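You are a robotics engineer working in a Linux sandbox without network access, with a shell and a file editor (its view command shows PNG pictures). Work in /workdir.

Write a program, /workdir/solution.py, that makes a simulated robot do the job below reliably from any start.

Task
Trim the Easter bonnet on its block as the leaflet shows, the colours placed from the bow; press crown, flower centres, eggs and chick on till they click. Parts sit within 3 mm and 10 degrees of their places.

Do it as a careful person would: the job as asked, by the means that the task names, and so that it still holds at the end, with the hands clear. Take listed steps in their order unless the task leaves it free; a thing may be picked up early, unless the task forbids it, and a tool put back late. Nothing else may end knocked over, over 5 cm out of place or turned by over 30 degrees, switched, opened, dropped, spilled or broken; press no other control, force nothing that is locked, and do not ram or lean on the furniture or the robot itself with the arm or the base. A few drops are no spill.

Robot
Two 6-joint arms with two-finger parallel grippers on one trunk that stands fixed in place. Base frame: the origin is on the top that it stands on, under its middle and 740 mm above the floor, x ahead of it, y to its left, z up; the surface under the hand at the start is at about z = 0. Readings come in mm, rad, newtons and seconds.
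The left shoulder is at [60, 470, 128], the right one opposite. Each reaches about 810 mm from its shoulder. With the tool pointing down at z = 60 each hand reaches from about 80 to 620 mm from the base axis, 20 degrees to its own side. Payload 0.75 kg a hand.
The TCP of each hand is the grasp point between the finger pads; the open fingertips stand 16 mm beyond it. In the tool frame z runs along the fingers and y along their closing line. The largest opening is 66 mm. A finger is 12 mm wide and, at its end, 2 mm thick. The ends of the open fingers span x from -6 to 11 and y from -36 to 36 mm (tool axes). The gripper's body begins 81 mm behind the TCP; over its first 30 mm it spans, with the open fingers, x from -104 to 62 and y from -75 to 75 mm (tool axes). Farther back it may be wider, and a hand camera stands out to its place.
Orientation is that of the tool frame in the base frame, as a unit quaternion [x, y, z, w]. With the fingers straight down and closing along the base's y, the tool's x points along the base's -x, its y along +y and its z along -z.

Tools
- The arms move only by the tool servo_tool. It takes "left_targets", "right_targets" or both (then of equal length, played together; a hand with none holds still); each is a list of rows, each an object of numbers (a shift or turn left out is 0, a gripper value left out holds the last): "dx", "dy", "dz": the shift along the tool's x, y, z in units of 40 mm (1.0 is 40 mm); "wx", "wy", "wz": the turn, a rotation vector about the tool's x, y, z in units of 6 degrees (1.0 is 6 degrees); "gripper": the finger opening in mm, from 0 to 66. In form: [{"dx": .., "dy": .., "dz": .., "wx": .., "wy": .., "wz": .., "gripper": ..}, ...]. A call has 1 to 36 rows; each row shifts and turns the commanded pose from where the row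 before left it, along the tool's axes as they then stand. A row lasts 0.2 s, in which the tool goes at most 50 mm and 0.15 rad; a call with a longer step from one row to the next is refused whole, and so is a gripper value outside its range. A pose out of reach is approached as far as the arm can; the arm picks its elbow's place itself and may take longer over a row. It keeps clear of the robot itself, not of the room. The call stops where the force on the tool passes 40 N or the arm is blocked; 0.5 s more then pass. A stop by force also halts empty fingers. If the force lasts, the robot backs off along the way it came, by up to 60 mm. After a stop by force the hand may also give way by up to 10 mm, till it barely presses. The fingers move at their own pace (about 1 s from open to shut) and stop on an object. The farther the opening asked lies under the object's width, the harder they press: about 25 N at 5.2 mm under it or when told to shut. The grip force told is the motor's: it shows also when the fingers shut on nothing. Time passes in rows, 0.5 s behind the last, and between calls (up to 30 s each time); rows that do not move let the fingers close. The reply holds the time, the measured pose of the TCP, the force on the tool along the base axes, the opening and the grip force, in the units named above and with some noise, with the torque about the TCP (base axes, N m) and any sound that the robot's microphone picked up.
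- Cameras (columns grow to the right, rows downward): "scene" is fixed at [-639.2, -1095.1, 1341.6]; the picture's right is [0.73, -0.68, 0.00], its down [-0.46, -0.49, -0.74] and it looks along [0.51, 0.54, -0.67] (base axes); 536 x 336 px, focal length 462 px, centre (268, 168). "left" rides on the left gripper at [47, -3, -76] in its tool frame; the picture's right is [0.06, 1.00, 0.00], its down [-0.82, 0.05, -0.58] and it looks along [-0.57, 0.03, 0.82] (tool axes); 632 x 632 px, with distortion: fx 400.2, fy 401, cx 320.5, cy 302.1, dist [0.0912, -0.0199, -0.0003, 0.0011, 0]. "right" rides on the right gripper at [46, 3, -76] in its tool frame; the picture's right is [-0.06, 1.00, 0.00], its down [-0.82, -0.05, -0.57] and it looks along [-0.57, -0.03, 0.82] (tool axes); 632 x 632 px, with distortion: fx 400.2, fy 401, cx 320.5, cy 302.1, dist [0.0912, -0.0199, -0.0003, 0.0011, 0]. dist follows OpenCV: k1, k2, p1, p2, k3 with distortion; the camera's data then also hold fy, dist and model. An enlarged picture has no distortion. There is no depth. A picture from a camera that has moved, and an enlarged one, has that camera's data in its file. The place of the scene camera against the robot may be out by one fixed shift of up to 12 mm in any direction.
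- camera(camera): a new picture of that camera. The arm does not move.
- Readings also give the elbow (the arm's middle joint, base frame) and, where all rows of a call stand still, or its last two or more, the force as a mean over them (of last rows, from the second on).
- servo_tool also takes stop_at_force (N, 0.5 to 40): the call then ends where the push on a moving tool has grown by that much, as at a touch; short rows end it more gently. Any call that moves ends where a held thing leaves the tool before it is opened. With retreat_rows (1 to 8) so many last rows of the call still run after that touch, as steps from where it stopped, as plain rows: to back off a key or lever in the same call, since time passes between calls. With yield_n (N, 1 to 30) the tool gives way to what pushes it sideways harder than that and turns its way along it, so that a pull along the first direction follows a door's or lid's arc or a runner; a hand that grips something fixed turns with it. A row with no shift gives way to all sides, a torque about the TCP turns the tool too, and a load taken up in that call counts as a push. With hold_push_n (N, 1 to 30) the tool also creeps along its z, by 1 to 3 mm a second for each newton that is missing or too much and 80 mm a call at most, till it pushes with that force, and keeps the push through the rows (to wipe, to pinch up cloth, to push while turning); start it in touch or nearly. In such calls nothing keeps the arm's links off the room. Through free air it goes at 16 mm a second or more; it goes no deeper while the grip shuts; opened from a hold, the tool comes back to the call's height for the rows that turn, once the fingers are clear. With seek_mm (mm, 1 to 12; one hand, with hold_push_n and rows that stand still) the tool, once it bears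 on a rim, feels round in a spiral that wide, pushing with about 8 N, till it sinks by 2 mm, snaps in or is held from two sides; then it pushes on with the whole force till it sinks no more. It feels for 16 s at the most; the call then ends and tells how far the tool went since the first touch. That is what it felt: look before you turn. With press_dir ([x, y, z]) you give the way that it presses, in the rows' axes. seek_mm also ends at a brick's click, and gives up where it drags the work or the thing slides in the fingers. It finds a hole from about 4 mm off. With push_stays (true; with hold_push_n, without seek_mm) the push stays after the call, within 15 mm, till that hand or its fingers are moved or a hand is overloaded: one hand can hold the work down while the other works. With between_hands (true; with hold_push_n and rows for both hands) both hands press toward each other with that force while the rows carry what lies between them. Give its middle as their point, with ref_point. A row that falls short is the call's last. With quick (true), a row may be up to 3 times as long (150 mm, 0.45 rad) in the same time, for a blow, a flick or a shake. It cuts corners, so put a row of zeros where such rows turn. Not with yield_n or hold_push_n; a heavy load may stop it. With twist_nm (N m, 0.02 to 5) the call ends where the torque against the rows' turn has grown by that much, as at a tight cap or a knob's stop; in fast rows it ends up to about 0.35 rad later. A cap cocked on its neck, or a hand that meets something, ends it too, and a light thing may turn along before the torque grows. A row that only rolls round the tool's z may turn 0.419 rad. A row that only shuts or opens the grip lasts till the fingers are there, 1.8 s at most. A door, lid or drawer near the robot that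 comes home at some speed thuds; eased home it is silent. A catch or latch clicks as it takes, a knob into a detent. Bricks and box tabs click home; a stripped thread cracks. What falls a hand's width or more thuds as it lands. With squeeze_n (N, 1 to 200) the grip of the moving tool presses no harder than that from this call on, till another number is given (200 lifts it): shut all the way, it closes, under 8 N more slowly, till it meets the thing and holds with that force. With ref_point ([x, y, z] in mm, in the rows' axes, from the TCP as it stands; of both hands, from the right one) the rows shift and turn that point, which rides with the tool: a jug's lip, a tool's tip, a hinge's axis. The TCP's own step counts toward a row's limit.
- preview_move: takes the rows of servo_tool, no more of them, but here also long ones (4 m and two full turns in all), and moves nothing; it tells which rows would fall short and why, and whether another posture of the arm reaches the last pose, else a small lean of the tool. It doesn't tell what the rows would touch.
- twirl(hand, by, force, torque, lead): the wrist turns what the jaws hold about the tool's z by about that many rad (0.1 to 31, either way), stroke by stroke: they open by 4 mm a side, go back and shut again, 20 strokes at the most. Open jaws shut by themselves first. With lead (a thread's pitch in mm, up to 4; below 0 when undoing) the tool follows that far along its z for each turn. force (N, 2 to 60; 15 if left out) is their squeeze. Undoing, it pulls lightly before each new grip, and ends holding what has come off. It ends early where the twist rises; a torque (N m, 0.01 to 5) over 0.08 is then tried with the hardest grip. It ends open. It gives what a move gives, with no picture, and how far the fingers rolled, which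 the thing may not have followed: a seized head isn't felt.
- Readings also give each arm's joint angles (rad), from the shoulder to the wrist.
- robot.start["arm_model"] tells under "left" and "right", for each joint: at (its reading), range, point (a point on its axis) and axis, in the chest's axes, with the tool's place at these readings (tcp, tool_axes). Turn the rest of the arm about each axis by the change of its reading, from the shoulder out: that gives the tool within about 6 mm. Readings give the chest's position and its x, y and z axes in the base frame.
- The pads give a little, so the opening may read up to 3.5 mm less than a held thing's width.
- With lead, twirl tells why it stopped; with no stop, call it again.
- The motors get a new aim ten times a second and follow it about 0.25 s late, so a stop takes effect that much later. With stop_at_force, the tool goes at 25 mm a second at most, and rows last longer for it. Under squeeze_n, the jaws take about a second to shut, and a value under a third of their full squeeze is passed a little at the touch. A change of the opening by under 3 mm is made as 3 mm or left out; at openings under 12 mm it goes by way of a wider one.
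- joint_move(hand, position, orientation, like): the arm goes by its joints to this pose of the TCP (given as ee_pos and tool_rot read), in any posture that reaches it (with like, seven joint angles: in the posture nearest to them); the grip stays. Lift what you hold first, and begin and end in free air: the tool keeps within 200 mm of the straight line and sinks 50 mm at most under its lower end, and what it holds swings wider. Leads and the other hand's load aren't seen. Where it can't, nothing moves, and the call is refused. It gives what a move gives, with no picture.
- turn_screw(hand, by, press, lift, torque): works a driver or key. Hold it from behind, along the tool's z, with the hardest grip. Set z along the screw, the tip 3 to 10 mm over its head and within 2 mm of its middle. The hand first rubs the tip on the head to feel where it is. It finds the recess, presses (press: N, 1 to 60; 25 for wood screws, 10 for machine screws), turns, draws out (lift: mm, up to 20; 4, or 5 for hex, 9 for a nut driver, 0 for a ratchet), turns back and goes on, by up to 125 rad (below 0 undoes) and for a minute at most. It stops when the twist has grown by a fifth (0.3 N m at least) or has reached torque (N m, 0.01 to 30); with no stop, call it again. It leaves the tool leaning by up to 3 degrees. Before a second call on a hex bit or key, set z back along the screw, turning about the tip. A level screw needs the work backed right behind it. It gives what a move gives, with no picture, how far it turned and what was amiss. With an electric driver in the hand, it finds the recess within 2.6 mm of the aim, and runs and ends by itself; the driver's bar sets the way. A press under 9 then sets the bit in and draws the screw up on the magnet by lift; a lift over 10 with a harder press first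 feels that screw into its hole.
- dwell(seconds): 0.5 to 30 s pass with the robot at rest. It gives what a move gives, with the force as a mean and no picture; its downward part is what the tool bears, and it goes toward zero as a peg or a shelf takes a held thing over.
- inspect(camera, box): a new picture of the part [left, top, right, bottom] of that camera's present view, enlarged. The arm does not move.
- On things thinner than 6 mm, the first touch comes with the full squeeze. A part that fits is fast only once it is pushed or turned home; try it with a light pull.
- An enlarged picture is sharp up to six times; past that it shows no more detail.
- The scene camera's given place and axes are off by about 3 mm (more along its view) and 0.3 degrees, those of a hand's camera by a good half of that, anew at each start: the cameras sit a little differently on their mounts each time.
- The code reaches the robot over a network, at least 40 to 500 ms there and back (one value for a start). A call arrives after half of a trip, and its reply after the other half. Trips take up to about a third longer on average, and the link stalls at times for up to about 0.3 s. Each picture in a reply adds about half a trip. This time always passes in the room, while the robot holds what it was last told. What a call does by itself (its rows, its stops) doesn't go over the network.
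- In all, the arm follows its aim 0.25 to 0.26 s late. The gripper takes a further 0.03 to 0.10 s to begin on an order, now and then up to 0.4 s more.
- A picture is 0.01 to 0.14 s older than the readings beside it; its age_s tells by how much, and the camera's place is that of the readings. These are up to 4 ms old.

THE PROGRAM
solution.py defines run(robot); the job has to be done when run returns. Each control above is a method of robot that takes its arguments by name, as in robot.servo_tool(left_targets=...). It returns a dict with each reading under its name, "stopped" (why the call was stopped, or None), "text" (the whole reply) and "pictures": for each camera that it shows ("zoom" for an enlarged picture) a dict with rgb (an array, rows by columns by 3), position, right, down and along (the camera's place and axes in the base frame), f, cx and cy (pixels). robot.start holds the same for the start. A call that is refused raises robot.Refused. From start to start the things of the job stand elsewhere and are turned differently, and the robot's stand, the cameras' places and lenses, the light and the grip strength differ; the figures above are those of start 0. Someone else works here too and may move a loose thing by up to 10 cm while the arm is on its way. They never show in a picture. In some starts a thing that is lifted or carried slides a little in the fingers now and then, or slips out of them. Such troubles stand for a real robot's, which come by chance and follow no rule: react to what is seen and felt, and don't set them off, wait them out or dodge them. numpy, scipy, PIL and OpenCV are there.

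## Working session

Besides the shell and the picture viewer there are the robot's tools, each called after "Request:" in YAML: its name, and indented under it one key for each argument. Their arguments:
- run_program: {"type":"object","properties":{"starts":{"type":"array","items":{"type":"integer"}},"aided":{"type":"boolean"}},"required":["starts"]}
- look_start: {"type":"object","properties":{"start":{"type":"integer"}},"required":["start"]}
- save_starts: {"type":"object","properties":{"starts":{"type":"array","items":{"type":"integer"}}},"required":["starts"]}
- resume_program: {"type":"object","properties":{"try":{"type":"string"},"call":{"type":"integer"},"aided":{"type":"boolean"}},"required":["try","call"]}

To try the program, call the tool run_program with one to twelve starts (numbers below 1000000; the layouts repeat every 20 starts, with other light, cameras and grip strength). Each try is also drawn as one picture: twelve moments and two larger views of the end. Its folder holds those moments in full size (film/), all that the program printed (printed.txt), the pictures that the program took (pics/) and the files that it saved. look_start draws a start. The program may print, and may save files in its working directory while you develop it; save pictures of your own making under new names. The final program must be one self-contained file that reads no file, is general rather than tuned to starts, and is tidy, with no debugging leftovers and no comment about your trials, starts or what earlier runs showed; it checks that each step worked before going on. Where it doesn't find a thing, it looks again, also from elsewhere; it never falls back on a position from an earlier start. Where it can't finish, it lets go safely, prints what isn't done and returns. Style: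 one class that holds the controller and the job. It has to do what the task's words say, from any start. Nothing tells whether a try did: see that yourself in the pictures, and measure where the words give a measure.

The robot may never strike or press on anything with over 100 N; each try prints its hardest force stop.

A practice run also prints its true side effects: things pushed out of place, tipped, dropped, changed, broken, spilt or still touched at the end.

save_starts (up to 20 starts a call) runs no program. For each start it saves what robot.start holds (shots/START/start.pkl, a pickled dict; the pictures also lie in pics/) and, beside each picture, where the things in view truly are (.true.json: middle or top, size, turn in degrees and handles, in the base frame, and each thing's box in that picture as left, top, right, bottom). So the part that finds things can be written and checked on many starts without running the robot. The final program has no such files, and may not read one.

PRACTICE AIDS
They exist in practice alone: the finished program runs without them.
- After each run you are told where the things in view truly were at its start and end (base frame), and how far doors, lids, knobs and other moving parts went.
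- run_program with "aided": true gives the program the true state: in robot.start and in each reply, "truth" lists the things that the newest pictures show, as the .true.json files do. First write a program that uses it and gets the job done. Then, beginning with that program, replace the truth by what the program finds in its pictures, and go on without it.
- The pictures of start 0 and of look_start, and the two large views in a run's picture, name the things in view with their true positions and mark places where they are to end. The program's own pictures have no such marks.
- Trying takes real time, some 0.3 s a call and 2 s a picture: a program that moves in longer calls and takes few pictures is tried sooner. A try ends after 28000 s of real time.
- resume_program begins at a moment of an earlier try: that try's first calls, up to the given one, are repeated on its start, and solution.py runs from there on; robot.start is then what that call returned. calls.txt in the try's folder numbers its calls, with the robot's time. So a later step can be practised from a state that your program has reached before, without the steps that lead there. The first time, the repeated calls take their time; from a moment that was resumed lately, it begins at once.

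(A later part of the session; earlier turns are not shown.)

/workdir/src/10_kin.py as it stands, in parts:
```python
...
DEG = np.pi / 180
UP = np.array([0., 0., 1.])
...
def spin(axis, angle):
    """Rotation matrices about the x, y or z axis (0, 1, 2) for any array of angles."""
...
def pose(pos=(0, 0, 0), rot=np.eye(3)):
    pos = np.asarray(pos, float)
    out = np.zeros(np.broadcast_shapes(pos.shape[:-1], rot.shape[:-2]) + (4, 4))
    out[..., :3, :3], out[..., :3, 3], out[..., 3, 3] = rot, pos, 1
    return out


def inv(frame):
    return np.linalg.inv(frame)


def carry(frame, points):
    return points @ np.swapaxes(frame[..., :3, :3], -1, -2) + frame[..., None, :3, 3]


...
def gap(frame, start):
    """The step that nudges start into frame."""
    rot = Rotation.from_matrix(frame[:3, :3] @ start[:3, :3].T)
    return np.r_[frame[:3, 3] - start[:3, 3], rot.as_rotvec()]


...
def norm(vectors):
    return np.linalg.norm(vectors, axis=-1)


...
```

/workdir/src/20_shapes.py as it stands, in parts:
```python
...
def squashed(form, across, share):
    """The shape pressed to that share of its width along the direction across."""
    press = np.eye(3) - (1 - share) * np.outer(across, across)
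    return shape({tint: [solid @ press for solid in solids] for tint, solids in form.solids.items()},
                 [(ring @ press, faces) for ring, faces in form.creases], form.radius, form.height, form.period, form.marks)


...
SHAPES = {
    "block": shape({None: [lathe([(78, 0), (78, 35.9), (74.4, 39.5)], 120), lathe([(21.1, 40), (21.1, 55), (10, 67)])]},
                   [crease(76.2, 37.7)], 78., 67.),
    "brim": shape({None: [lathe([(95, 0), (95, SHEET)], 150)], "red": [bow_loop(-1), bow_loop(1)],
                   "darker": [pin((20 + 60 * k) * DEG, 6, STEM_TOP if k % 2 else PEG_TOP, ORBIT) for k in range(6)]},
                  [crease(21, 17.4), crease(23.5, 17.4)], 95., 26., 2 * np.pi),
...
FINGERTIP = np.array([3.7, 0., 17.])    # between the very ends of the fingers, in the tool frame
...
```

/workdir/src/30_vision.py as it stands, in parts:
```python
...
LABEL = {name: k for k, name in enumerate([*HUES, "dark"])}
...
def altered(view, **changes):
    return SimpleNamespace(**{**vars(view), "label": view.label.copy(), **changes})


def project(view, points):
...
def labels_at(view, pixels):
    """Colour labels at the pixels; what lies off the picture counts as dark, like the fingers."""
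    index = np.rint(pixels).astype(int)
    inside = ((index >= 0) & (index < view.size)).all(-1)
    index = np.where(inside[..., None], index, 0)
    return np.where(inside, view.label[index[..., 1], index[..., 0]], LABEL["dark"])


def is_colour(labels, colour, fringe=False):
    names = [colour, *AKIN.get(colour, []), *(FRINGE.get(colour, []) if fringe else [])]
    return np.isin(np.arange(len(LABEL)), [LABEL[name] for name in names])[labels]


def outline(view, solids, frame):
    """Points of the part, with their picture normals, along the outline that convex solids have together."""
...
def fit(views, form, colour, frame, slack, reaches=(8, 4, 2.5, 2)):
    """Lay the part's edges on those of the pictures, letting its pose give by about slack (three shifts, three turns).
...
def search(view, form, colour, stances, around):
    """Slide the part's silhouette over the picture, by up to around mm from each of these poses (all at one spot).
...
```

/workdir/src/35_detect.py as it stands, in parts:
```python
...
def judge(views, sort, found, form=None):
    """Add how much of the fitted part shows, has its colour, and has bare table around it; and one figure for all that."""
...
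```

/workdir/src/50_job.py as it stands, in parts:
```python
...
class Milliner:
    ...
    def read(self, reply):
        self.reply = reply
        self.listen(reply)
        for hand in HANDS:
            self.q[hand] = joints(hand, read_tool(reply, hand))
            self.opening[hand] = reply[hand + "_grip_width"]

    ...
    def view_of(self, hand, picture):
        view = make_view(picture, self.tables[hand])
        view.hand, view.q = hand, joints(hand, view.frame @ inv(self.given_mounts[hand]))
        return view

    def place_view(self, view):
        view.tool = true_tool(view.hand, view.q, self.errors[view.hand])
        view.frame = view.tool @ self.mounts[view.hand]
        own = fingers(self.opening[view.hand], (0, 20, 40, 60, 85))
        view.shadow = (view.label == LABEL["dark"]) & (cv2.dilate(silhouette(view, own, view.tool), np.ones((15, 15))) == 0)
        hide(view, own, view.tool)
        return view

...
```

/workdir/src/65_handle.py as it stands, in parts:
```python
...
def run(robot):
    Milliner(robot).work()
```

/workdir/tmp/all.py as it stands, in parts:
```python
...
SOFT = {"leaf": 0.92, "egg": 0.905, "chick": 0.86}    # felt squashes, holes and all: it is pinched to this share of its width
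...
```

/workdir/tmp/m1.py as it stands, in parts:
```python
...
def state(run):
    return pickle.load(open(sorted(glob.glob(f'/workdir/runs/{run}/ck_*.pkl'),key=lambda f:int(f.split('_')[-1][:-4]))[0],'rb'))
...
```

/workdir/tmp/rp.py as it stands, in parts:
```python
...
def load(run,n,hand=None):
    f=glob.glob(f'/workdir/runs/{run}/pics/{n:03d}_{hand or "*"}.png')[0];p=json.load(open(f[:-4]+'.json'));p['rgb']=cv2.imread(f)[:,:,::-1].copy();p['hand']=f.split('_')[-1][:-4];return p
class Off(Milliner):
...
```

View /workdir/tmp/m.png

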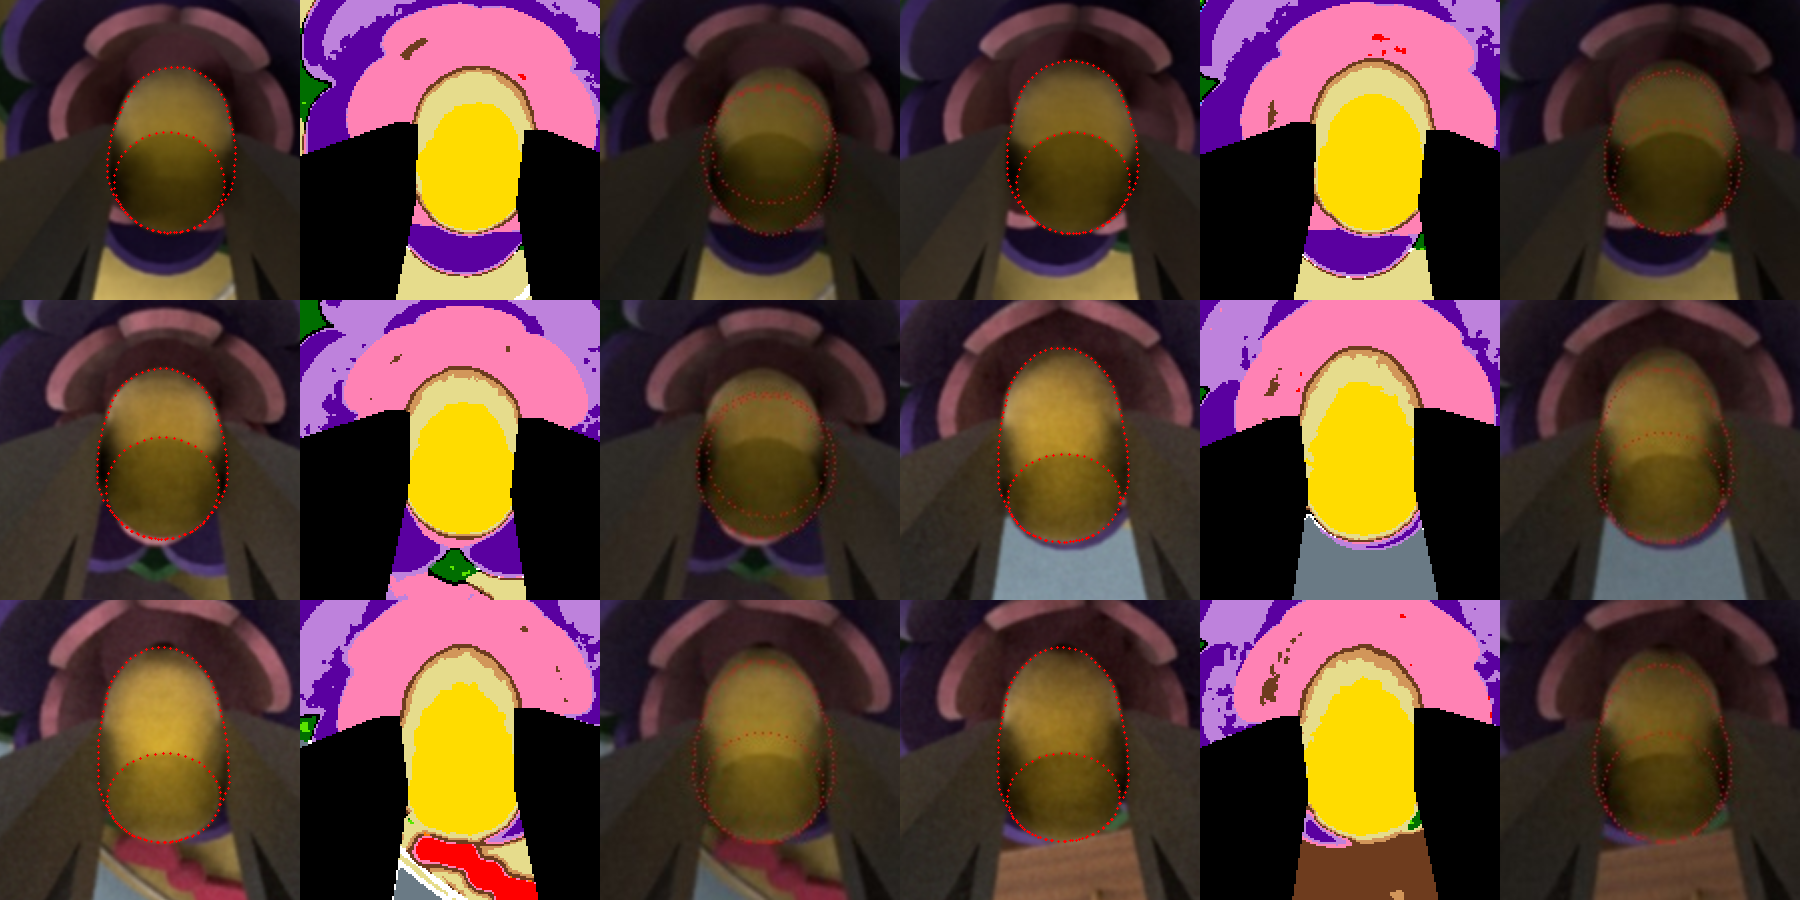

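```bash
cd /workdir && cat > tmp/b6.py <<'E'
exec(open('/workdir/tmp/bench.py').read())
part_=int(sys.argv[1]);count=0
def spill(v,form,sort,frame):
    p,n=outline(v,form.solids[None],frame);a=labels_at(v,project(v,carry(frame,p))+4*n)
    return is_colour(a,sort[1],True).sum()/((a!=LABEL['dark']).sum()+1)
for f in sorted(glob.glob('/workdir/runs/069_*/printed.txt')+glob.glob('/workdir/runs/072_*/printed.txt'))[part_::2]:
    dr=os.path.dirname(f);run=dr.split('/')[-1];L=open(f).read().split('\n')
    if not glob.glob(dr+'/ck_*'): continue
    st=state(run)
    for i,l in enumerate(L):
        g=re.match(r'\s*\[(\d+) \d+s .\] searched',l)
        if not g: continue
        d=pickle.load(open(f'{dr}/v_{g[1]}.pkl','rb'));t=d['held']
        m=Off.__new__(Off);m.__dict__.update(st);p=d['pic'];p['rgb']=cv2.imdecode(d['png'],1);m.opening=d['opening'];m.hand=d['hand']
        if m.opening[m.hand]<.4*t.width: continue
        local=altered(m.place_view(m.view_of(m.hand,p)),frame=m.mounts[m.hand]);form=SHAPES[t.kind];colour=t.sort[1]
        if t.kind in SOFT: form=squashed(form,t.hold[1,:3],min(1,(m.opening[m.hand]+1.7)/t.width))
        fitted=lambda start,slack: judge([local],t.sort,fit([local],form,colour,start,slack,(12,6,4,2.5,2)),form)
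        a=fitted(t.hold,[2,.7,1,.02,.08,.05]);pivot=pose(FINGERTIP-UP*5)
        swung=pivot@pose(rot=spin(1,np.arange(-70,71,10)*DEG))@inv(pivot)@t.hold
        scores,starts=map(np.concatenate,zip(*(search(local,form,colour,[s],10) for s in swung)))
        b=max((fitted(s,[4,.7,4,.05,.15,.1]) for s in starts[np.argsort(-scores)[:4]]),key=lambda f:f.quality)
        mv=gap(b.frame,a.frame);count+=1
        if b.quality<=a.quality or (norm(mv[:3])<1.5 and norm(mv[3:])<.06): continue
        nx=next((x for x in L[i+2:i+14] if ' hold ' in x),None);nx=np.array(re.search(r'\[([^\[]*?)\] [\d.]+$',nx)[1].split(),float) if nx else np.zeros(6)*np.nan
        print(f'{t.kind:6s} {run[:3]+run[9:]:6s} {g[1]:>4s} q {a.quality:.2f} {b.quality:.2f} spill {spill(local,form,t.sort,a.frame):.2f} {spill(local,form,t.sort,b.frame):.2f} fill {a.filled:.2f} {b.filled:.2f} mv {mv[0]:.1f} {mv[2]:.1f} {mv[4]/DEG:.0f} next {nx[0]:.1f} {nx[2]:.1f} {nx[4]:.0f}',flush=True)
print(count,'searches')
E
export OMP_NUM_THREADS=1; time (python tmp/b6.py 0 > tmp/o0.txt & python tmp/b6.py 1 > tmp/o1.txt; wait); sort tmp/o0.txt tmp/o1.txt
```

```text
78 searches
94 searches
brim   06936    76 q 0.56 0.63 spill 0.40 0.39 fill 0.90 0.90 mv -0.8 3.2 -2 next 0.1 -0.1 -0
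brim   07230    69 q 0.00 0.61 spill 0.94 0.69 fill 0.90 0.90 mv -1.1 -0.2 -7 next -0.3 0.2 -0
centre 0691    860 q 0.52 0.65 spill 0.05 0.00 fill 0.96 0.97 mv 6.1 -6.4 -22 next 0.1 0.1 0
centre 06922   764 q 0.61 0.64 spill 0.00 0.00 fill 0.92 0.96 mv -1.8 1.4 -3 next nan nan nan
centre 06929   662 q 0.51 0.69 spill 0.00 0.18 fill 0.89 0.96 mv -9.3 -6.3 -38 next 9.3 6.5 38
centre 06929   665 q 0.45 0.91 spill 0.24 0.00 fill 0.98 0.96 mv 9.5 6.6 42 next -0.4 0.1 0
centre 06929   697 q 0.59 0.66 spill 0.00 0.00 fill 0.92 0.98 mv -2.1 1.5 -3 next nan nan nan
centre 06934   542 q 0.62 0.64 spill 0.32 0.63 fill 0.93 0.99 mv -3.3 -3.8 -21 next 2.7 -0.1 9
centre 06934   700 q 0.52 0.67 spill 0.00 0.04 fill 0.91 0.95 mv -7.8 -7.3 -36 next -0.4 -0.1 -5
centre 06937   605 q 0.57 0.69 spill 0.00 0.25 fill 0.91 0.96 mv -9.1 -6.2 -37 next 7.8 7.3 35
centre 06937   608 q 0.39 0.52 spill 0.22 0.02 fill 0.99 0.98 mv 8.2 7.0 39 next 0.7 0.1 0
centre 06937   821 q 0.59 0.66 spill 0.00 0.00 fill 0.91 0.96 mv -2.1 1.6 -3 next nan nan nan
centre 06938   750 q 0.55 0.72 spill 0.00 0.28 fill 0.91 0.96 mv -8.7 -6.9 -38 next -0.2 -0.7 -8
centre 06939   747 q 0.53 0.68 spill 0.00 0.00 fill 0.89 0.94 mv -1.9 -2.2 -9 next 1.7 0.4 5
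centre 06939   763 q 0.49 0.58 spill 0.00 0.00 fill 0.91 0.95 mv -5.4 -3.3 -21 next 0.1 -0.9 -2
centre 06939   844 q 0.49 0.57 spill 0.00 0.19 fill 0.90 0.96 mv -2.3 -3.7 -14 next 2.6 0.1 8
centre 06939   870 q 0.55 0.62 spill 0.06 0.08 fill 0.90 0.95 mv -0.9 -4.5 -11 next 1.7 0.8 6
centre 06939   895 q 0.37 0.55 spill 0.02 0.02 fill 0.89 0.97 mv -1.9 -3.4 -12 next 2.2 -0.2 6
centre 0694    673 q 0.63 0.66 spill 0.00 0.00 fill 0.91 0.95 mv -1.4 1.0 -2 next nan nan nan
centre 06943   828 q 0.65 0.68 spill 0.00 0.00 fill 0.92 0.97 mv -2.2 2.1 -3 next nan nan nan
centre 07227   520 q 0.57 0.72 spill 0.00 0.25 fill 0.91 0.97 mv -9.1 -6.2 -37 next 8.8 6.9 37
centre 07227   523 q 0.45 0.92 spill 0.02 0.00 fill 0.98 0.97 mv 8.7 7.3 41 next 0.1 0.5 0
centre 07227   647 q 0.52 0.59 spill 0.69 0.68 fill 0.95 0.95 mv -3.1 0.8 -8 next 1.4 0.4 3
centre 07228  1029 q 0.59 0.62 spill 0.00 0.33 fill 0.90 0.96 mv -8.2 -7.5 -35 next -3.5 0.5 -14
centre 07228  1032 q 0.34 0.60 spill 0.19 0.00 fill 0.99 0.97 mv -1.5 1.3 -6 next nan nan nan
centre 07228  1092 q 0.67 0.71 spill 0.00 0.28 fill 0.92 0.96 mv -8.8 -7.3 -38 next 9.6 3.4 33
centre 07228  1096 q 0.49 0.82 spill 0.24 0.00 fill 0.98 0.96 mv 9.8 3.2 36 next -0.4 0.2 0
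centre 07230   915 q 0.66 0.67 spill 0.00 0.20 fill 0.91 0.96 mv -8.8 -6.7 -38 next 8.8 7.1 38
centre 07230   918 q 0.40 0.90 spill 0.17 0.00 fill 0.96 0.95 mv 8.9 7.4 41 next -0.4 0.3 0
centre 07230   947 q 0.51 0.66 spill 0.00 0.00 fill 0.89 0.95 mv -1.4 -2.8 -8 next 1.6 0.6 5
centre 07230   961 q 0.50 0.70 spill 0.00 0.00 fill 0.89 0.96 mv -1.3 -2.7 -8 next nan nan nan
centre 07233   624 q 0.60 0.67 spill 0.00 0.00 fill 0.91 0.95 mv -1.8 1.5 -3 next nan nan nan
centre 07233   811 q 0.54 0.58 spill 0.52 0.51 fill 0.98 0.98 mv -8.2 -8.0 -39 next -0.4 -0.2 -6
centre 07233   875 q 0.57 0.59 spill 0.00 0.22 fill 0.94 0.97 mv -7.7 -7.3 -36 next 0.2 -1.0 -6
centre 07235   920 q 0.47 0.76 spill 0.00 0.00 fill 0.91 0.95 mv -1.5 1.3 -2 next nan nan nan
centre 07241   774 q 0.51 0.69 spill 0.00 0.00 fill 0.91 0.97 mv -2.2 1.5 -4 next nan nan nan
centre 07244   906 q 0.41 0.62 spill 0.00 0.00 fill 0.90 0.96 mv -1.1 -3.3 -8 next 1.9 0.8 6
chick  06929  1298 q 0.52 0.78 spill 0.21 0.25 fill 0.96 0.96 mv -0.4 0.7 -2 next 0.0 -0.1 0
chick  06931  1194 q 0.52 0.59 spill 0.15 0.08 fill 0.97 0.97 mv 0.1 -0.9 -18 next 0.0 -0.1 -1
chick  07230  1294 q 0.50 0.62 spill 0.13 0.26 fill 0.98 0.97 mv -0.8 -1.3 -7 next 0.4 0.6 2
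chick  07244  1528 q 0.55 0.61 spill 0.24 0.16 fill 0.98 0.97 mv 0.4 -4.8 -6 next -1.3 1.0 -3
egg    06925   782 q 0.41 0.42 spill 0.36 0.96 fill 0.91 0.95 mv -11.2 -13.7 75 next -3.3 3.0 3
egg    06925   786 q 0.31 0.35 spill 0.38 0.40 fill 0.91 0.89 mv -2.9 3.1 -1 next nan nan nan
egg    06925   852 q 0.17 0.32 spill 0.13 0.34 fill 0.86 0.90 mv 1.0 1.9 -30 next -0.0 0.5 -1
egg    06925   886 q 0.38 0.40 spill 0.27 0.27 fill 0.92 0.93 mv -0.8 1.1 -4 next nan nan nan
egg    06929   791 q 0.55 0.58 spill 0.00 0.00 fill 0.93 0.93 mv -6.4 -1.8 -25 next 0.1 0.6 2
egg    06929   849 q 0.38 0.75 spill 0.41 0.00 fill 0.94 0.92 mv 13.9 -6.3 34 next -2.6 -15.7 68
egg    06929   851 q 0.08 0.48 spill 0.29 0.07 fill 0.71 0.93 mv -2.5 -16.0 69 next -0.1 -0.5 2
egg    06929   880 q 0.47 0.58 spill 0.29 0.27 fill 0.94 0.95 mv 0.2 3.0 6 next 1.5 0.2 -0
egg    06929   885 q 0.03 0.73 spill 0.46 0.03 fill 0.81 0.95 mv -6.2 -1.3 -6 next -2.8 2.9 2
egg    06929   887 q 0.30 0.42 spill 0.35 0.35 fill 0.93 0.94 mv -1.5 1.9 0 next nan nan nan
egg    06929   918 q 0.35 0.64 spill 0.00 0.29 fill 0.91 0.95 mv -3.4 -2.5 32 next 0.0 0.5 -1
egg    06931   911 q 0.54 0.59 spill 0.13 0.15 fill 0.92 0.95 mv -9.1 -4.0 -40 next -1.0 -1.0 -3
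egg    06936   825 q 0.22 0.36 spill 0.17 0.21 fill 0.90 0.92 mv 2.6 -5.1 -10 next -0.1 -0.1 1
egg    06937   237 q 0.21 0.82 spill 0.48 0.62 fill 0.90 0.95 mv -2.2 -0.4 -5 next -0.6 1.9 -2
egg    06938   900 q 0.52 0.78 spill 0.00 0.00 fill 0.94 0.94 mv 0.0 -5.5 -10 next -0.1 -0.4 -1
egg    06938   948 q 0.57 0.67 spill 0.35 0.00 fill 0.94 0.92 mv 6.9 -1.9 15 next 1.9 -1.1 3
egg    06939   975 q 0.45 0.50 spill 0.27 0.26 fill 0.90 0.91 mv -2.7 2.2 -5 next -0.0 0.2 1
egg    06939   997 q 0.46 0.53 spill 0.00 0.00 fill 0.94 0.92 mv 2.6 5.7 20 next -0.3 0.9 -0
egg    06939  1017 q 0.50 0.51 spill 0.00 0.00 fill 0.89 0.91 mv -8.8 -1.5 -34 next 0.4 -0.4 3
egg    06939  1074 q 0.41 0.46 spill 0.00 0.00 fill 0.92 0.92 mv 1.8 5.0 14 next -0.8 0.3 -4
egg    06943   875 q 0.54 0.60 spill 0.15 0.18 fill 0.92 0.93 mv 6.8 5.9 34 next -1.1 0.7 -2
egg    06943   911 q 0.39 0.61 spill 0.00 0.31 fill 0.91 0.95 mv -3.5 -2.7 34 next 1.6 0.7 1
egg    06943   989 q 0.29 0.35 spill 0.14 0.33 fill 0.89 0.91 mv 3.0 -0.3 -36 next 0.3 -0.2 -2
egg    07220    81 q 0.51 0.60 spill 0.00 0.00 fill 0.90 0.91 mv -1.2 0.5 -39 next -0.1 0.2 1
egg    07226   928 q 0.49 0.64 spill 0.00 0.00 fill 0.93 0.94 mv 0.1 1.6 7 next 1.9 1.4 0
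egg    07227   712 q 0.38 0.69 spill 0.00 0.00 fill 0.92 0.92 mv 0.3 0.9 61 next -0.2 0.9 -1
egg    07230   999 q 0.54 0.67 spill 0.00 0.00 fill 0.93 0.94 mv -2.5 1.6 -6 next -0.8 1.1 -4
egg    07232  1114 q 0.24 0.50 spill 0.41 0.39 fill 0.92 0.97 mv 9.9 -3.3 -38 next -1.0 -0.2 3
egg    07235  1009 q 0.54 0.61 spill 0.00 0.00 fill 0.90 0.92 mv -0.6 1.3 2 next 0.5 -0.8 -2
egg    07244   986 q 0.52 0.74 spill 0.28 0.29 fill 0.94 0.95 mv -0.7 3.1 5 next 0.4 -0.3 1
large  07220   364 q 0.18 0.90 spill 0.44 0.07 fill 0.96 0.98 mv 0.2 -0.2 -2 next -0.0 0.1 -0
large  07220   688 q 0.37 0.92 spill 0.46 0.03 fill 0.96 0.97 mv 3.2 -1.6 7 next -0.0 -0.1 -0
large  07220  1223 q 0.38 0.64 spill 0.56 0.21 fill 0.98 0.98 mv 1.6 -1.3 -3 next 0.3 -0.2 -0
leaf   0691    315 q 0.53 0.58 spill 0.02 0.01 fill 0.97 0.98 mv -0.4 0.5 -4 next nan nan nan
leaf   06922   174 q 0.35 0.56 spill 0.32 0.12 fill 0.98 0.97 mv -0.1 -2.1 -6 next 0.3 0.3 1
leaf   06925   201 q 0.35 0.59 spill 0.03 0.01 fill 0.95 0.97 mv -1.5 2.8 -9 next 0.3 -0.7 2
leaf   06931   289 q 0.60 0.75 spill 0.09 0.04 fill 0.98 0.98 mv 0.3 -1.5 1 next nan nan nan
leaf   06934   170 q 0.38 0.69 spill 0.06 0.05 fill 0.96 0.97 mv -0.9 2.0 -3 next -0.0 0.0 -0
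leaf   06936   178 q 0.40 0.61 spill 0.06 0.05 fill 0.95 0.97 mv -1.0 2.0 -3 next 0.5 -0.9 2
leaf   06936   285 q 0.34 0.61 spill 0.06 0.06 fill 0.93 0.96 mv -1.9 3.8 -6 next 0.4 -0.8 1
leaf   06937   173 q 0.69 0.74 spill 0.06 0.05 fill 0.98 0.98 mv -0.7 1.6 -2 next nan nan nan
leaf   0694    214 q 0.36 0.70 spill 0.23 0.23 fill 0.95 0.98 mv -1.9 4.8 -4 next 0.1 -0.0 0
leaf   07220   217 q 0.25 0.70 spill 0.25 0.07 fill 0.94 0.98 mv -1.3 3.1 -4 next 0.1 0.2 0
leaf   07220   259 q 0.41 0.68 spill 0.20 0.19 fill 0.96 0.99 mv -1.2 2.2 -3 next 0.2 0.2 1
leaf   07227   224 q 0.54 0.59 spill 0.00 0.00 fill 0.97 0.98 mv -0.4 1.2 4 next 0.2 0.3 -2
leaf   07230   226 q 0.34 0.78 spill 0.08 0.08 fill 0.95 0.98 mv -1.6 3.3 -4 next -0.0 0.0 -0
leaf   07230   262 q 0.42 0.79 spill 0.15 0.14 fill 0.96 0.98 mv -1.5 3.4 -3 next 0.0 0.0 0
leaf   07230   356 q 0.22 0.28 spill 0.45 0.23 fill 0.96 0.92 mv -2.3 0.9 -31 next -1.2 2.4 -2
leaf   07235   230 q 0.41 0.61 spill 0.07 0.05 fill 0.95 0.97 mv -1.0 2.2 -3 next 0.5 -0.8 2
leaf   07235   261 q 0.38 0.77 spill 0.07 0.05 fill 0.95 0.98 mv -1.4 3.0 -4 next -0.1 0.0 0
leaf   07235   278 q 0.54 0.68 spill 0.14 0.01 fill 0.98 0.97 mv -0.2 -1.6 -4 next 0.0 -0.1 0
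leaf   07241   273 q 0.49 0.53 spill 0.02 0.01 fill 0.97 0.97 mv -0.1 0.3 -5 next -0.1 0.1 -0
leaf   07244   228 q 0.44 0.69 spill 0.27 0.26 fill 0.97 0.98 mv -1.7 3.2 -3 next 0.8 0.0 -1
leaf   07244   254 q 0.53 0.75 spill 0.06 0.05 fill 0.96 0.97 mv -0.8 1.7 -3 next 0.1 -0.2 0
leaf   07251   237 q 0.23 0.67 spill 0.23 0.22 fill 0.93 0.98 mv -1.9 3.4 -1 next 0.1 -0.0 -0
leaf   07251   253 q 0.16 0.26 spill 0.60 0.57 fill 0.95 0.96 mv -4.8 -0.7 -11 next -1.2 1.8 -1
leaf   07251   302 q 0.10 0.25 spill 0.48 0.61 fill 0.91 0.96 mv -2.1 -0.9 -0 next nan nan nan
leaf   07251   328 q 0.38 0.68 spill 0.23 0.21 fill 0.96 0.98 mv -1.8 3.5 -3 next 0.0 0.2 -0
leaf   07251   345 q 0.02 0.24 spill 0.30 0.57 fill 0.73 0.92 mv -6.0 0.8 2 next nan nan nan
leaf   07251   372 q 0.54 0.70 spill 0.23 0.22 fill 0.97 0.98 mv -0.8 1.7 -1 next 0.0 0.2 -0
leaf   07251   389 q 0.28 0.81 spill 0.67 0.10 fill 0.99 0.97 mv -1.0 -0.5 -11 next -0.5 -0.1 -3
small  06922   518 q 0.42 0.50 spill 0.21 0.03 fill 0.95 0.95 mv 0.9 -1.4 2 next -0.6 1.1 -2
small  06925   525 q 0.43 0.44 spill 0.28 0.07 fill 0.83 0.82 mv 1.4 -1.7 -2 next 0.1 -0.0 -1
small  07220   969 q 0.31 0.41 spill 0.33 0.25 fill 0.84 0.79 mv -2.9 11.8 25 next -0.1 0.7 1
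small  07226   403 q 0.45 0.54 spill 0.26 0.55 fill 0.96 0.95 mv 0.2 -3.0 16 next 0.3 -0.1 0
small  07228   449 q 0.49 0.56 spill 0.25 0.17 fill 0.96 0.97 mv 0.9 -1.5 3 next -0.4 0.9 -2
small  07228   508 q 0.37 0.54 spill 0.57 0.14 fill 0.98 0.95 mv 12.4 -8.4 -59 next 0.1 0.2 0
small  07228   545 q 0.37 0.71 spill 0.68 0.19 fill 0.99 0.99 mv 3.5 -4.2 -6 next 0.2 -0.2 0
small  07232   536 q 0.46 0.55 spill 0.18 0.06 fill 0.95 0.95 mv 1.0 -1.5 3 next -0.6 1.1 -2
small  07233   485 q 0.48 0.57 spill 0.24 0.03 fill 0.95 0.95 mv 2.6 -4.2 8 next -0.1 -0.2 -1
small  07244   529 q 0.55 0.59 spill 0.02 0.03 fill 0.95 0.93 mv -1.0 1.2 -3 next nan nan nan
real	0m28.596s
user	0m49.159s
sys	0m0.669s
```

```bash
cd /workdir && sed -e "s/        if t.kind in SOFT: form/        if t.kind!='centre': continue\n        local.label[local.label==LABEL['wood']]=LABEL['straw']\n&/" -e "s/if b.quality<=a.quality or/if a.quality>.8*t.hold_quality or b.quality<=a.quality or/" tmp/b6.py > tmp/b7.py; export OMP_NUM_THREADS=1; time (python tmp/b7.py 0 > tmp/o0.txt & python tmp/b7.py 1 > tmp/o1.txt; wait); sort tmp/o0.txt tmp/o1.txt
```

```text
22 searches
32 searches
centre 0691    860 q 0.52 0.65 spill 0.05 0.00 fill 0.96 0.97 mv 6.1 -6.4 -22 next 0.1 0.1 0
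centre 06929   665 q 0.45 0.91 spill 0.24 0.00 fill 0.98 0.96 mv 9.5 6.6 42 next -0.4 0.1 0
centre 06937   608 q 0.39 0.52 spill 0.22 0.02 fill 0.99 0.98 mv 8.2 7.0 39 next 0.7 0.1 0
centre 07227   523 q 0.45 0.92 spill 0.02 0.00 fill 0.98 0.97 mv 8.7 7.3 41 next 0.1 0.5 0
centre 07227   647 q 0.51 0.64 spill 0.73 0.70 fill 0.96 0.96 mv 2.0 2.1 8 next 1.4 0.4 3
centre 07228  1032 q 0.34 0.60 spill 0.19 0.00 fill 0.99 0.97 mv -1.5 1.3 -6 next nan nan nan
centre 07228  1096 q 0.49 0.82 spill 0.24 0.00 fill 0.98 0.96 mv 9.8 3.2 36 next -0.4 0.2 0
centre 07230   918 q 0.40 0.90 spill 0.17 0.00 fill 0.96 0.95 mv 8.9 7.4 41 next -0.4 0.3 0
real	0m12.555s
user	0m21.560s
sys	0m0.492s
```

```bash
cd /workdir && wc -l src/*.py && cat src/55_look.py
```

```text
   133 src/10_kin.py
   105 src/20_shapes.py
   264 src/30_vision.py
   368 src/35_detect.py
   147 src/40_space.py
    98 src/45_grips.py
   344 src/50_job.py
   260 src/55_look.py
   123 src/60_plan.py
   335 src/65_handle.py
  2177 total

    def isolate(self, view, thing, placed=True):
        """The picture without the things that could be taken for this one by their colour, nor those in front of it."""
        brim, crown = self.the("brim"), self.the("crown")
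        others = [other for other in self.things if other is not thing and other is not brim and other.known != LOST]
        alike = [other for other in others if is_colour(LABEL[other.sort[1]], thing.sort[1])]
        if thing.kind == "egg":
            alike = [other for other in alike if placed and not rides(thing, other)]
        if placed and thing.sort[1] not in ("white", "blue", "lilac"):
            view = altered(view, label=np.where(view.shadow, np.uint8(LABEL["table"]), view.label))
        if placed and thing.sort[1] == "blue":      # the rim of blue felt has the table's tint
            rim = smooth(view.label == LABEL["blue"], (cv2.MORPH_DILATE, (5, 5))) & (view.label == LABEL["table"])
            view = altered(view, label=np.where(rim, np.uint8(LABEL["blue"]), view.label))
        masked = self.without(view, alike + [other for other in others if placed and screens(other, thing, view)])
        if thing.kind == "nest" and brim.step:
            masked.label = np.where(silhouette(view, RIM, brim.frame), view.label, masked.label)
        if thing.kind == "band" and crown.step:
            hide(masked, CROWN_HEAD, crown.frame)
        if placed and thing.kind != "block" and middle(thing.kind, thing.frame)[2] < 30:
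            hide(masked, RIM if brim.step else BLOCK_FACE, shifted(self.the("block").frame, UP * (BLOCK_TOP - 2)))
        return masked

    def look_at(self, place, distance, earlier=(), wish=None, ignored=()):
        """A clear picture of the place from that far: along other lines than the earlier views, or along the wished one."""
        room, hollow, options = self.room(), self.room(*ignored, hollow=True), []
        leans, rolls = np.meshgrid(np.arange(-30, 46, 15) * DEG, np.arange(-150, 151, 25) * DEG)
        for hand in HANDS:
            rot = downward(heading(place - SHOULDER[hand]), leans.ravel()) @ spin(2, rolls.ravel())
            sight = rot @ unit(np.array([-0.4, 0, 1]))
            tools = pose(place - sight * distance - rot @ self.mounts[hand][:3, 3], rot)
            q = self.solve(tools, hand)
            rays = place - sight[:, None, None] * np.arange(12, 100, 8)[:, None, None]
            blocked = np.clip((10 - clearance(hollow, rays)) / 8, 0, 1)
            cost = norm((q - self.q[hand]) * [1.5, 1.5, 1, 0.5, 0.5, 0.35]) + 3 * (hand != self.hand) + 1.5 * blocked.sum(1)
            cost += 0.2 / np.maximum(self.leeway(q, hand), 0.01) + 6 * np.maximum(sight[:, 2] + 0.8, 0)
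            cost += sum(10 * np.maximum(0.7 - norm(sight - unit(place - view.frame[:3, 3])), 0) for view in earlier)
            cost += 0 if wish is None else 10 * norm(sight - unit(wish))
            able = (self.leeway(q, hand) > 0.08) & (leeway_in(room, tools, hand_balls(WIDEST)) > 12)
            options += [(cost[k], hand, q[k]) for k in np.flatnonzero(able)]
        if not options and distance < 300:
            return self.look_at(place, distance + 50, earlier, wish, ignored)
        if options:
            _, hand, q = min(options, key=lambda option: option[0])
            self.use(hand)
            self.travel(q, WIDEST)
        return self.look()

    def refit(self, thing):
        """Find the resting thing anew from here, about as it was. False if it isn't seen so."""
        view, form, colour = self.isolate(self.look(), thing), SHAPES[thing.kind], thing.sort[1]
        starts = [thing.frame, search(view, form, colour, [thing.frame], 8)[1][0]]
        fits = [fit([view], form, colour, start, [4, 4, 1.2, 0.02, 0.02, 0.05], (12, 6, 4, 2.5, 2)) for start in starts]
        best = max((judge([view], thing.sort, found) for found in fits), key=lambda found: found.quality)
        self.note("refit", thing.kind, best.share, best.filled, gap(best.frame, thing.frame) * [1, 1, 1, 57, 57, 57], best.shown, round(tilt(best.frame) / DEG))
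        self.show(view, (thing.kind, best.frame))
        least = 0.33 if thing.kind in CUPS and lean_of(view.tool) > 0.45 else 0.5
        if best.quality < max(0.25, least - 0.1 * len(self.failed)):
            return False
        if not self.failed and belied(view, thing.kind, best.frame):
            return False
        thing.frame = best.frame
        return True

    def borne(self, thing, frame):
        """Whether the part can rest in that pose: not in the air, the table or a seated part, nor on the leaflet's page."""
        place, low = middle(thing.kind, frame), levels(thing.kind, frame).min()
        fall = min(low, clearance(self.room(thing), np.r_[place[:2], low][None]))
        taken = any(other.step and other.sort == thing.sort and norm(middle(other.kind, other.frame) - place) < 12
                    for other in self.things)
        return low > -12 and fall < 15 and not taken and self.heights[cell_of(place + [23, 0, 0])] <= CLUTTER_HEIGHT

    def inspect(self, thing, least=0.35):
        """Look at the thing from two sides, to learn just how it lies. False if it isn't there."""
        form, place, views = SHAPES[thing.kind], middle(thing.kind, thing.frame), []
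        for _ in range(2):
            view = self.look_at(place, 135 + 1.4 * form.radius, views, ignored=[thing])
            views.append(self.isolate(view, thing))
        found = examine(views, thing.sort, np.r_[place[:2], max(levels(thing.kind, thing.frame).min(), 0)], 28, tumbled=True)
        self.note(*(["inspect", thing.sort, found.share, found.filled, found.quality, middle(thing.kind, found.frame), round(tilt(found.frame) / DEG), levels(thing.kind, found.frame).min(), [self.show(view, (thing.kind, found.frame)) for view in views] and ""] if found else ["inspect none"]))
        if not found or found.quality < least or not self.borne(thing, found.frame):
            return False
        thing.frame, thing.known = found.frame, SURE
        if thing.kind == "chick" and tilt(thing.frame) < 0.4:
            self.face(thing, views)
        return True

    def face(self, chick, views):
        """Learn which way the standing chick looks, from a picture of its face."""
        for _ in range(4):
            view, frame = max(views, key=lambda view: toward_beak(view, chick.frame)[1]), chick.frame
            for slack in (0.01, 0.01, 0.06):
                frame, clearness = toward_beak(view, frame)
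                frame = fit([view], SHAPES["chick"], "gold", frame, [3, 3, 0.7, slack, slack, 0.001], (6, 4, 2.5, 2)).frame
            chick.frame, head = frame, carry(frame, HEAD[None])[0]
            self.note("face", len(views), clearness, heading(chick.frame[:3, 0]) / DEG, tilt(frame) / DEG)
            self.show(view, ("chick", chick.frame))
            if clearness > 0.35 and unit(view.frame[:3, 3] - head) @ frame[:3, 0] > 0.2:
                break
            earlier, wish = ([], -UP - 0.7 * frame[:3, 0]) if clearness > 0.2 else (views, None)
            views.append(self.look_at(head, 140, earlier, wish, [chick]))

    def sweep(self, place):
        """Pictures of the table round the place, then under the bonnet's brim, then all over."""
        views, block = [], self.the("block").frame[:3, 3]
        for _ in range(3):
            views.append(self.look_at(place, 290, views))
            yield views[-1]
        for way in circle(1, 0, 5):
            yield self.look_at(block + 85 * way + 20 * UP, 220, wish=-way - UP)
        for hand in sorted(HANDS, key=lambda hand: hand != self.hand):
            for where in LOOKOUTS:
                self.use(hand)
                self.travel(lookout(hand, *where), WIDEST)
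                yield self.look()

    def locate(self, thing):
        """Make sure of how the thing lies; if it isn't where it was, search for it."""
        if thing.known != LOST and self.inspect(thing):
            return
        thing.known, thing.sweeps, tried = LOST, thing.sweeps + 1, []
        sorts = [sort for sort in COUNT if sort[1] == thing.sort[1]]
        for view in self.sweep(np.r_[thing.frame[:2, 3], 20]):
            sightings = spot(self.isolate(view, thing, False), sorts, 0, True, self.the("block").frame[:3, 3])
            self.note("sweep", thing.sort, *[(found.sort[0], round(found.quality, 2), middle(found.sort[0], found.frame).round(), round(tilt(found.frame) / DEG)) for found in sightings])
            self.show(view, *[(found.sort[0], found.frame) for found in sightings])
            for found in sorted(sightings, key=lambda found: -found.quality):
                before = sum(clash(found, other) for other in tried)
                if found.sort == thing.sort and self.borne(thing, found.frame) and before < 3:
                    thing.frame = found.frame
                    if self.inspect(thing, 0.32 - 0.07 * before * (thing.kind != "egg")):
                        return self.unmap(thing)
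                    tried.append(found)
        raise RuntimeError(f"the {thing.sort[1]} {thing.kind} is nowhere to be seen")

    def unmap(self, thing):
        """Take the thing off the map, if it was put down there as clutter."""
        form, place = SHAPES[thing.kind], middle(thing.kind, thing.frame)
        if self.heights[cell_of(place)] == CLUTTER_HEIGHT:
            paint(self.heights, circle(form.radius + form.height, 0, at=place), levels(thing.kind, thing.frame).min(), np.minimum)
            self.field = distance_field(self.heights)

    def check_hold(self, view):
        """Find anew how the part sits in the fingers."""
        thing, local = self.held, altered(view, frame=self.mounts[self.hand])
        form, colour = SHAPES[thing.kind], thing.sort[1]
        if thing.kind in SOFT:
            form = squashed(form, thing.hold[1, :3], min(1, (self.opening[self.hand] + 1.7) / thing.width))

        def fitted(start, slack):
            return judge([local], thing.sort, fit([local], form, colour, start, slack, (12, 6, 4, 2.5, 2)), form)

        fits = [fitted(thing.hold, [2, 0.7, 1, 0.02, 0.08, 0.05])]
        if fits[0].quality < 0.8 * thing.hold_quality:
            pivot = pose(FINGERTIP - UP * 5)
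            swung = pivot @ pose(rot=spin(1, np.arange(-70, 71, 10) * DEG)) @ inv(pivot) @ thing.hold
            scores, starts = map(np.concatenate, zip(*(search(local, form, colour, [start], 10) for start in swung)))
            fits += [fitted(start, [4, 0.7, 4, 0.05, 0.15, 0.1]) for start in starts[np.argsort(-scores)[:4]]]
            self.note("searched")
        found = max(fits, key=lambda found: found.quality)
        self.note("hold", found.share, found.filled, gap(found.frame, thing.hold) * [1, 1, 1, 57, 57, 57], self.opening[self.hand])
        self.show(view, (form, view.tool @ found.frame))
        seen = self.opening[self.hand] > 0.4 * thing.width and found.filled > 0.35 and found.share > 0.3
        swung = thing.kind == "brim" and angle_between(found.frame, thing.hold) > 0.12
        if seen:
            thing.hold, thing.hold_quality = found.frame, found.quality
        if swung or not seen:
            thing.known = ROUGH
            raise RuntimeError("the part isn't in the fingers as it was")

    def move_bonnet(self, frame):
        """Take that for the brim's pose, and so for that of the block and all that sits on it."""
        self.the("brim").frame = frame
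        self.the("block").frame = pose(frame[:3, 3] * [1, 1, 0])
        for thing in self.things:
            if thing.step:
                thing.frame = self.seat(thing.step)

    def check_bonnet(self, views):
        """Find the brim on the block anew, near to where it was. False if the pictures don't show it there."""
        brim, held = self.the("brim"), [self.held] if self.held else []
        on_top = [thing for thing in self.things if thing.step and thing is not brim]
        frame = standing([*brim.frame[:2, 3], BLOCK_TOP], heading(brim.frame[:3, 0]))
        masked = [self.without(view, on_top + held) for view in views]
        rim = fit(masked, RIM, "straw", frame, BRIM_SLACK, (16, 8, 4, 2))
        form, frame = trimmed(brim, on_top), standing([*rim.frame[:2, 3], BLOCK_TOP], heading(frame[:3, 0]))
        masked = [self.without(view, [thing for thing in on_top if thing.kind in ("centre", "chick")] + held) for view in views]
        frame = frame @ pose(rot=spin(2, brim_turn(masked, form, frame)))
        found = fit(masked, form, "straw", frame, BRIM_SLACK, (6, 3, 2, 2))
        self.note("bonnet", rim.share, rim.points, gap(found.frame, brim.frame) * [1, 1, 1, 57, 57, 57], found.frame[2, 3])
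        self.show(views[-1], (form, found.frame), *([(self.held.kind, views[-1].tool @ self.held.hold)] if self.held else []))
        if rim.share > 0.4:
            self.move_bonnet(found.frame)
        return rim.share > 0.4

    def review(self):
        """Make sure of where the block stands, and of where the bow of the brim on it points."""
        block, brim, views = self.the("block"), self.the("brim"), []
        if not brim.step:
            return self.locate(block)
        for _ in range(5):
            view = self.look_at(brim.frame[:3, 3], 270, views)
            views.append(view)
            level = standing([*brim.frame[:2, 3], BLOCK_TOP], heading(brim.frame[:3, 0]))
            starts = level, search(view, RIM, "straw", [level], 110)[1][0]
            rims = [fit([view], RIM, "straw", start, BRIM_SLACK, (24, 12, 6, 3, 2)) for start in starts]
            rim = max(rims, key=lambda rim: rim.points)
            frame = toward_bow(view, rim.frame)
            self.note("review", rim.share, rim.points, frame is not None and gap(frame, brim.frame) * [1, 1, 1, 57, 57, 57])
            if frame is not None and rim.share > 0.3:
                self.move_bonnet(frame)
                if self.check_bonnet([view]):
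                    block.known = SURE
                    return
        if not self.the("crown").step:
            brim.step, brim.known = None, LOST
        raise RuntimeError("the brim and its bow aren't to be seen on the block")

    def in_place(self, thing, step):
        """Whether the part is where the step wants it, or needs only to be pressed down."""
        off = gap(thing.frame, self.seat(step, thing.frame))
        twisted = thing.kind in (*CUPS, "chick") and abs(off[5]) > min(5 + len(self.failed), 8) * DEG
        self.note("in_place", thing.kind, off * [1, 1, 1, 57, 57, 57])
        return (norm(off[:2]) < 4 and -4 < off[2] < (8 if thing.kind in CLICKING else 3)
                and tilt(thing.frame) < 8 * DEG and not twisted)

    def check_seat(self, thing, step):
        """Whether the part that was just let go is seen to sit in its place."""
        view, seat = self.look(), self.seat(step, thing.frame)
        if not self.check_bonnet([self.without(view, [thing])]):
            return False
        view = self.isolate(view, thing)
        found = fit([view], SHAPES[thing.kind], thing.sort[1], seat, [3, 3, 1.5, 0.05, 0.05, 0.2], (12, 6, 4, 2.5, 2))
        self.note("seat", thing.kind, judge([view], thing.sort, found).share, found.filled)
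        self.show(view, (thing.kind, found.frame))
        thing.frame = found.frame
        seen = judge([view], thing.sort, found).quality > 0.45 and not belied(view, thing.kind, found.frame)
        return seen and self.in_place(thing, step)

    def twist(self, view, thing):
        """Find anew how the seated leaf or flower stands on its stem. The turn that puts it right; zero if it doesn't show."""
        view, form, colour, seat = self.isolate(view, thing), SHAPES[thing.kind], thing.sort[1], self.seat(thing.step)
        starts = seat @ pose(rot=spin(2, np.arange(-25, 30, 10) * DEG))
        fits = [fit([view], form, colour, start, [2, 2, 1, 0.02, 0.02, 0.3], (8, 4, 2.5, 2)) for start in starts]
        found = max((judge([view], thing.sort, found) for found in fits), key=lambda found: found.quality)
        self.note("twist", thing.sort, found.share, found.filled, found.points, wrap(gap(found.frame, seat)[5], np.pi / 3) / DEG)
        self.show(view, (thing.kind, found.frame))
        if found.quality < 0.4:
            return 0.
        thing.frame = found.frame
        return wrap(gap(seat, found.frame)[5], np.pi / 3)

    def check_below(self, view, step):
        """Make sure that the part is still there on which this step's part is to lie."""
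        for thing in self.stack(step)[-1:]:
            share = coloured(self.without(view, [self.held]), thing.sort, thing.frame)
            self.note("below", thing.sort, share)
            if share is not None and share < 0.15:
                thing.step, thing.known = None, LOST
                raise RuntimeError(f"the {thing.sort[1]} {thing.kind} is gone from its place")
```

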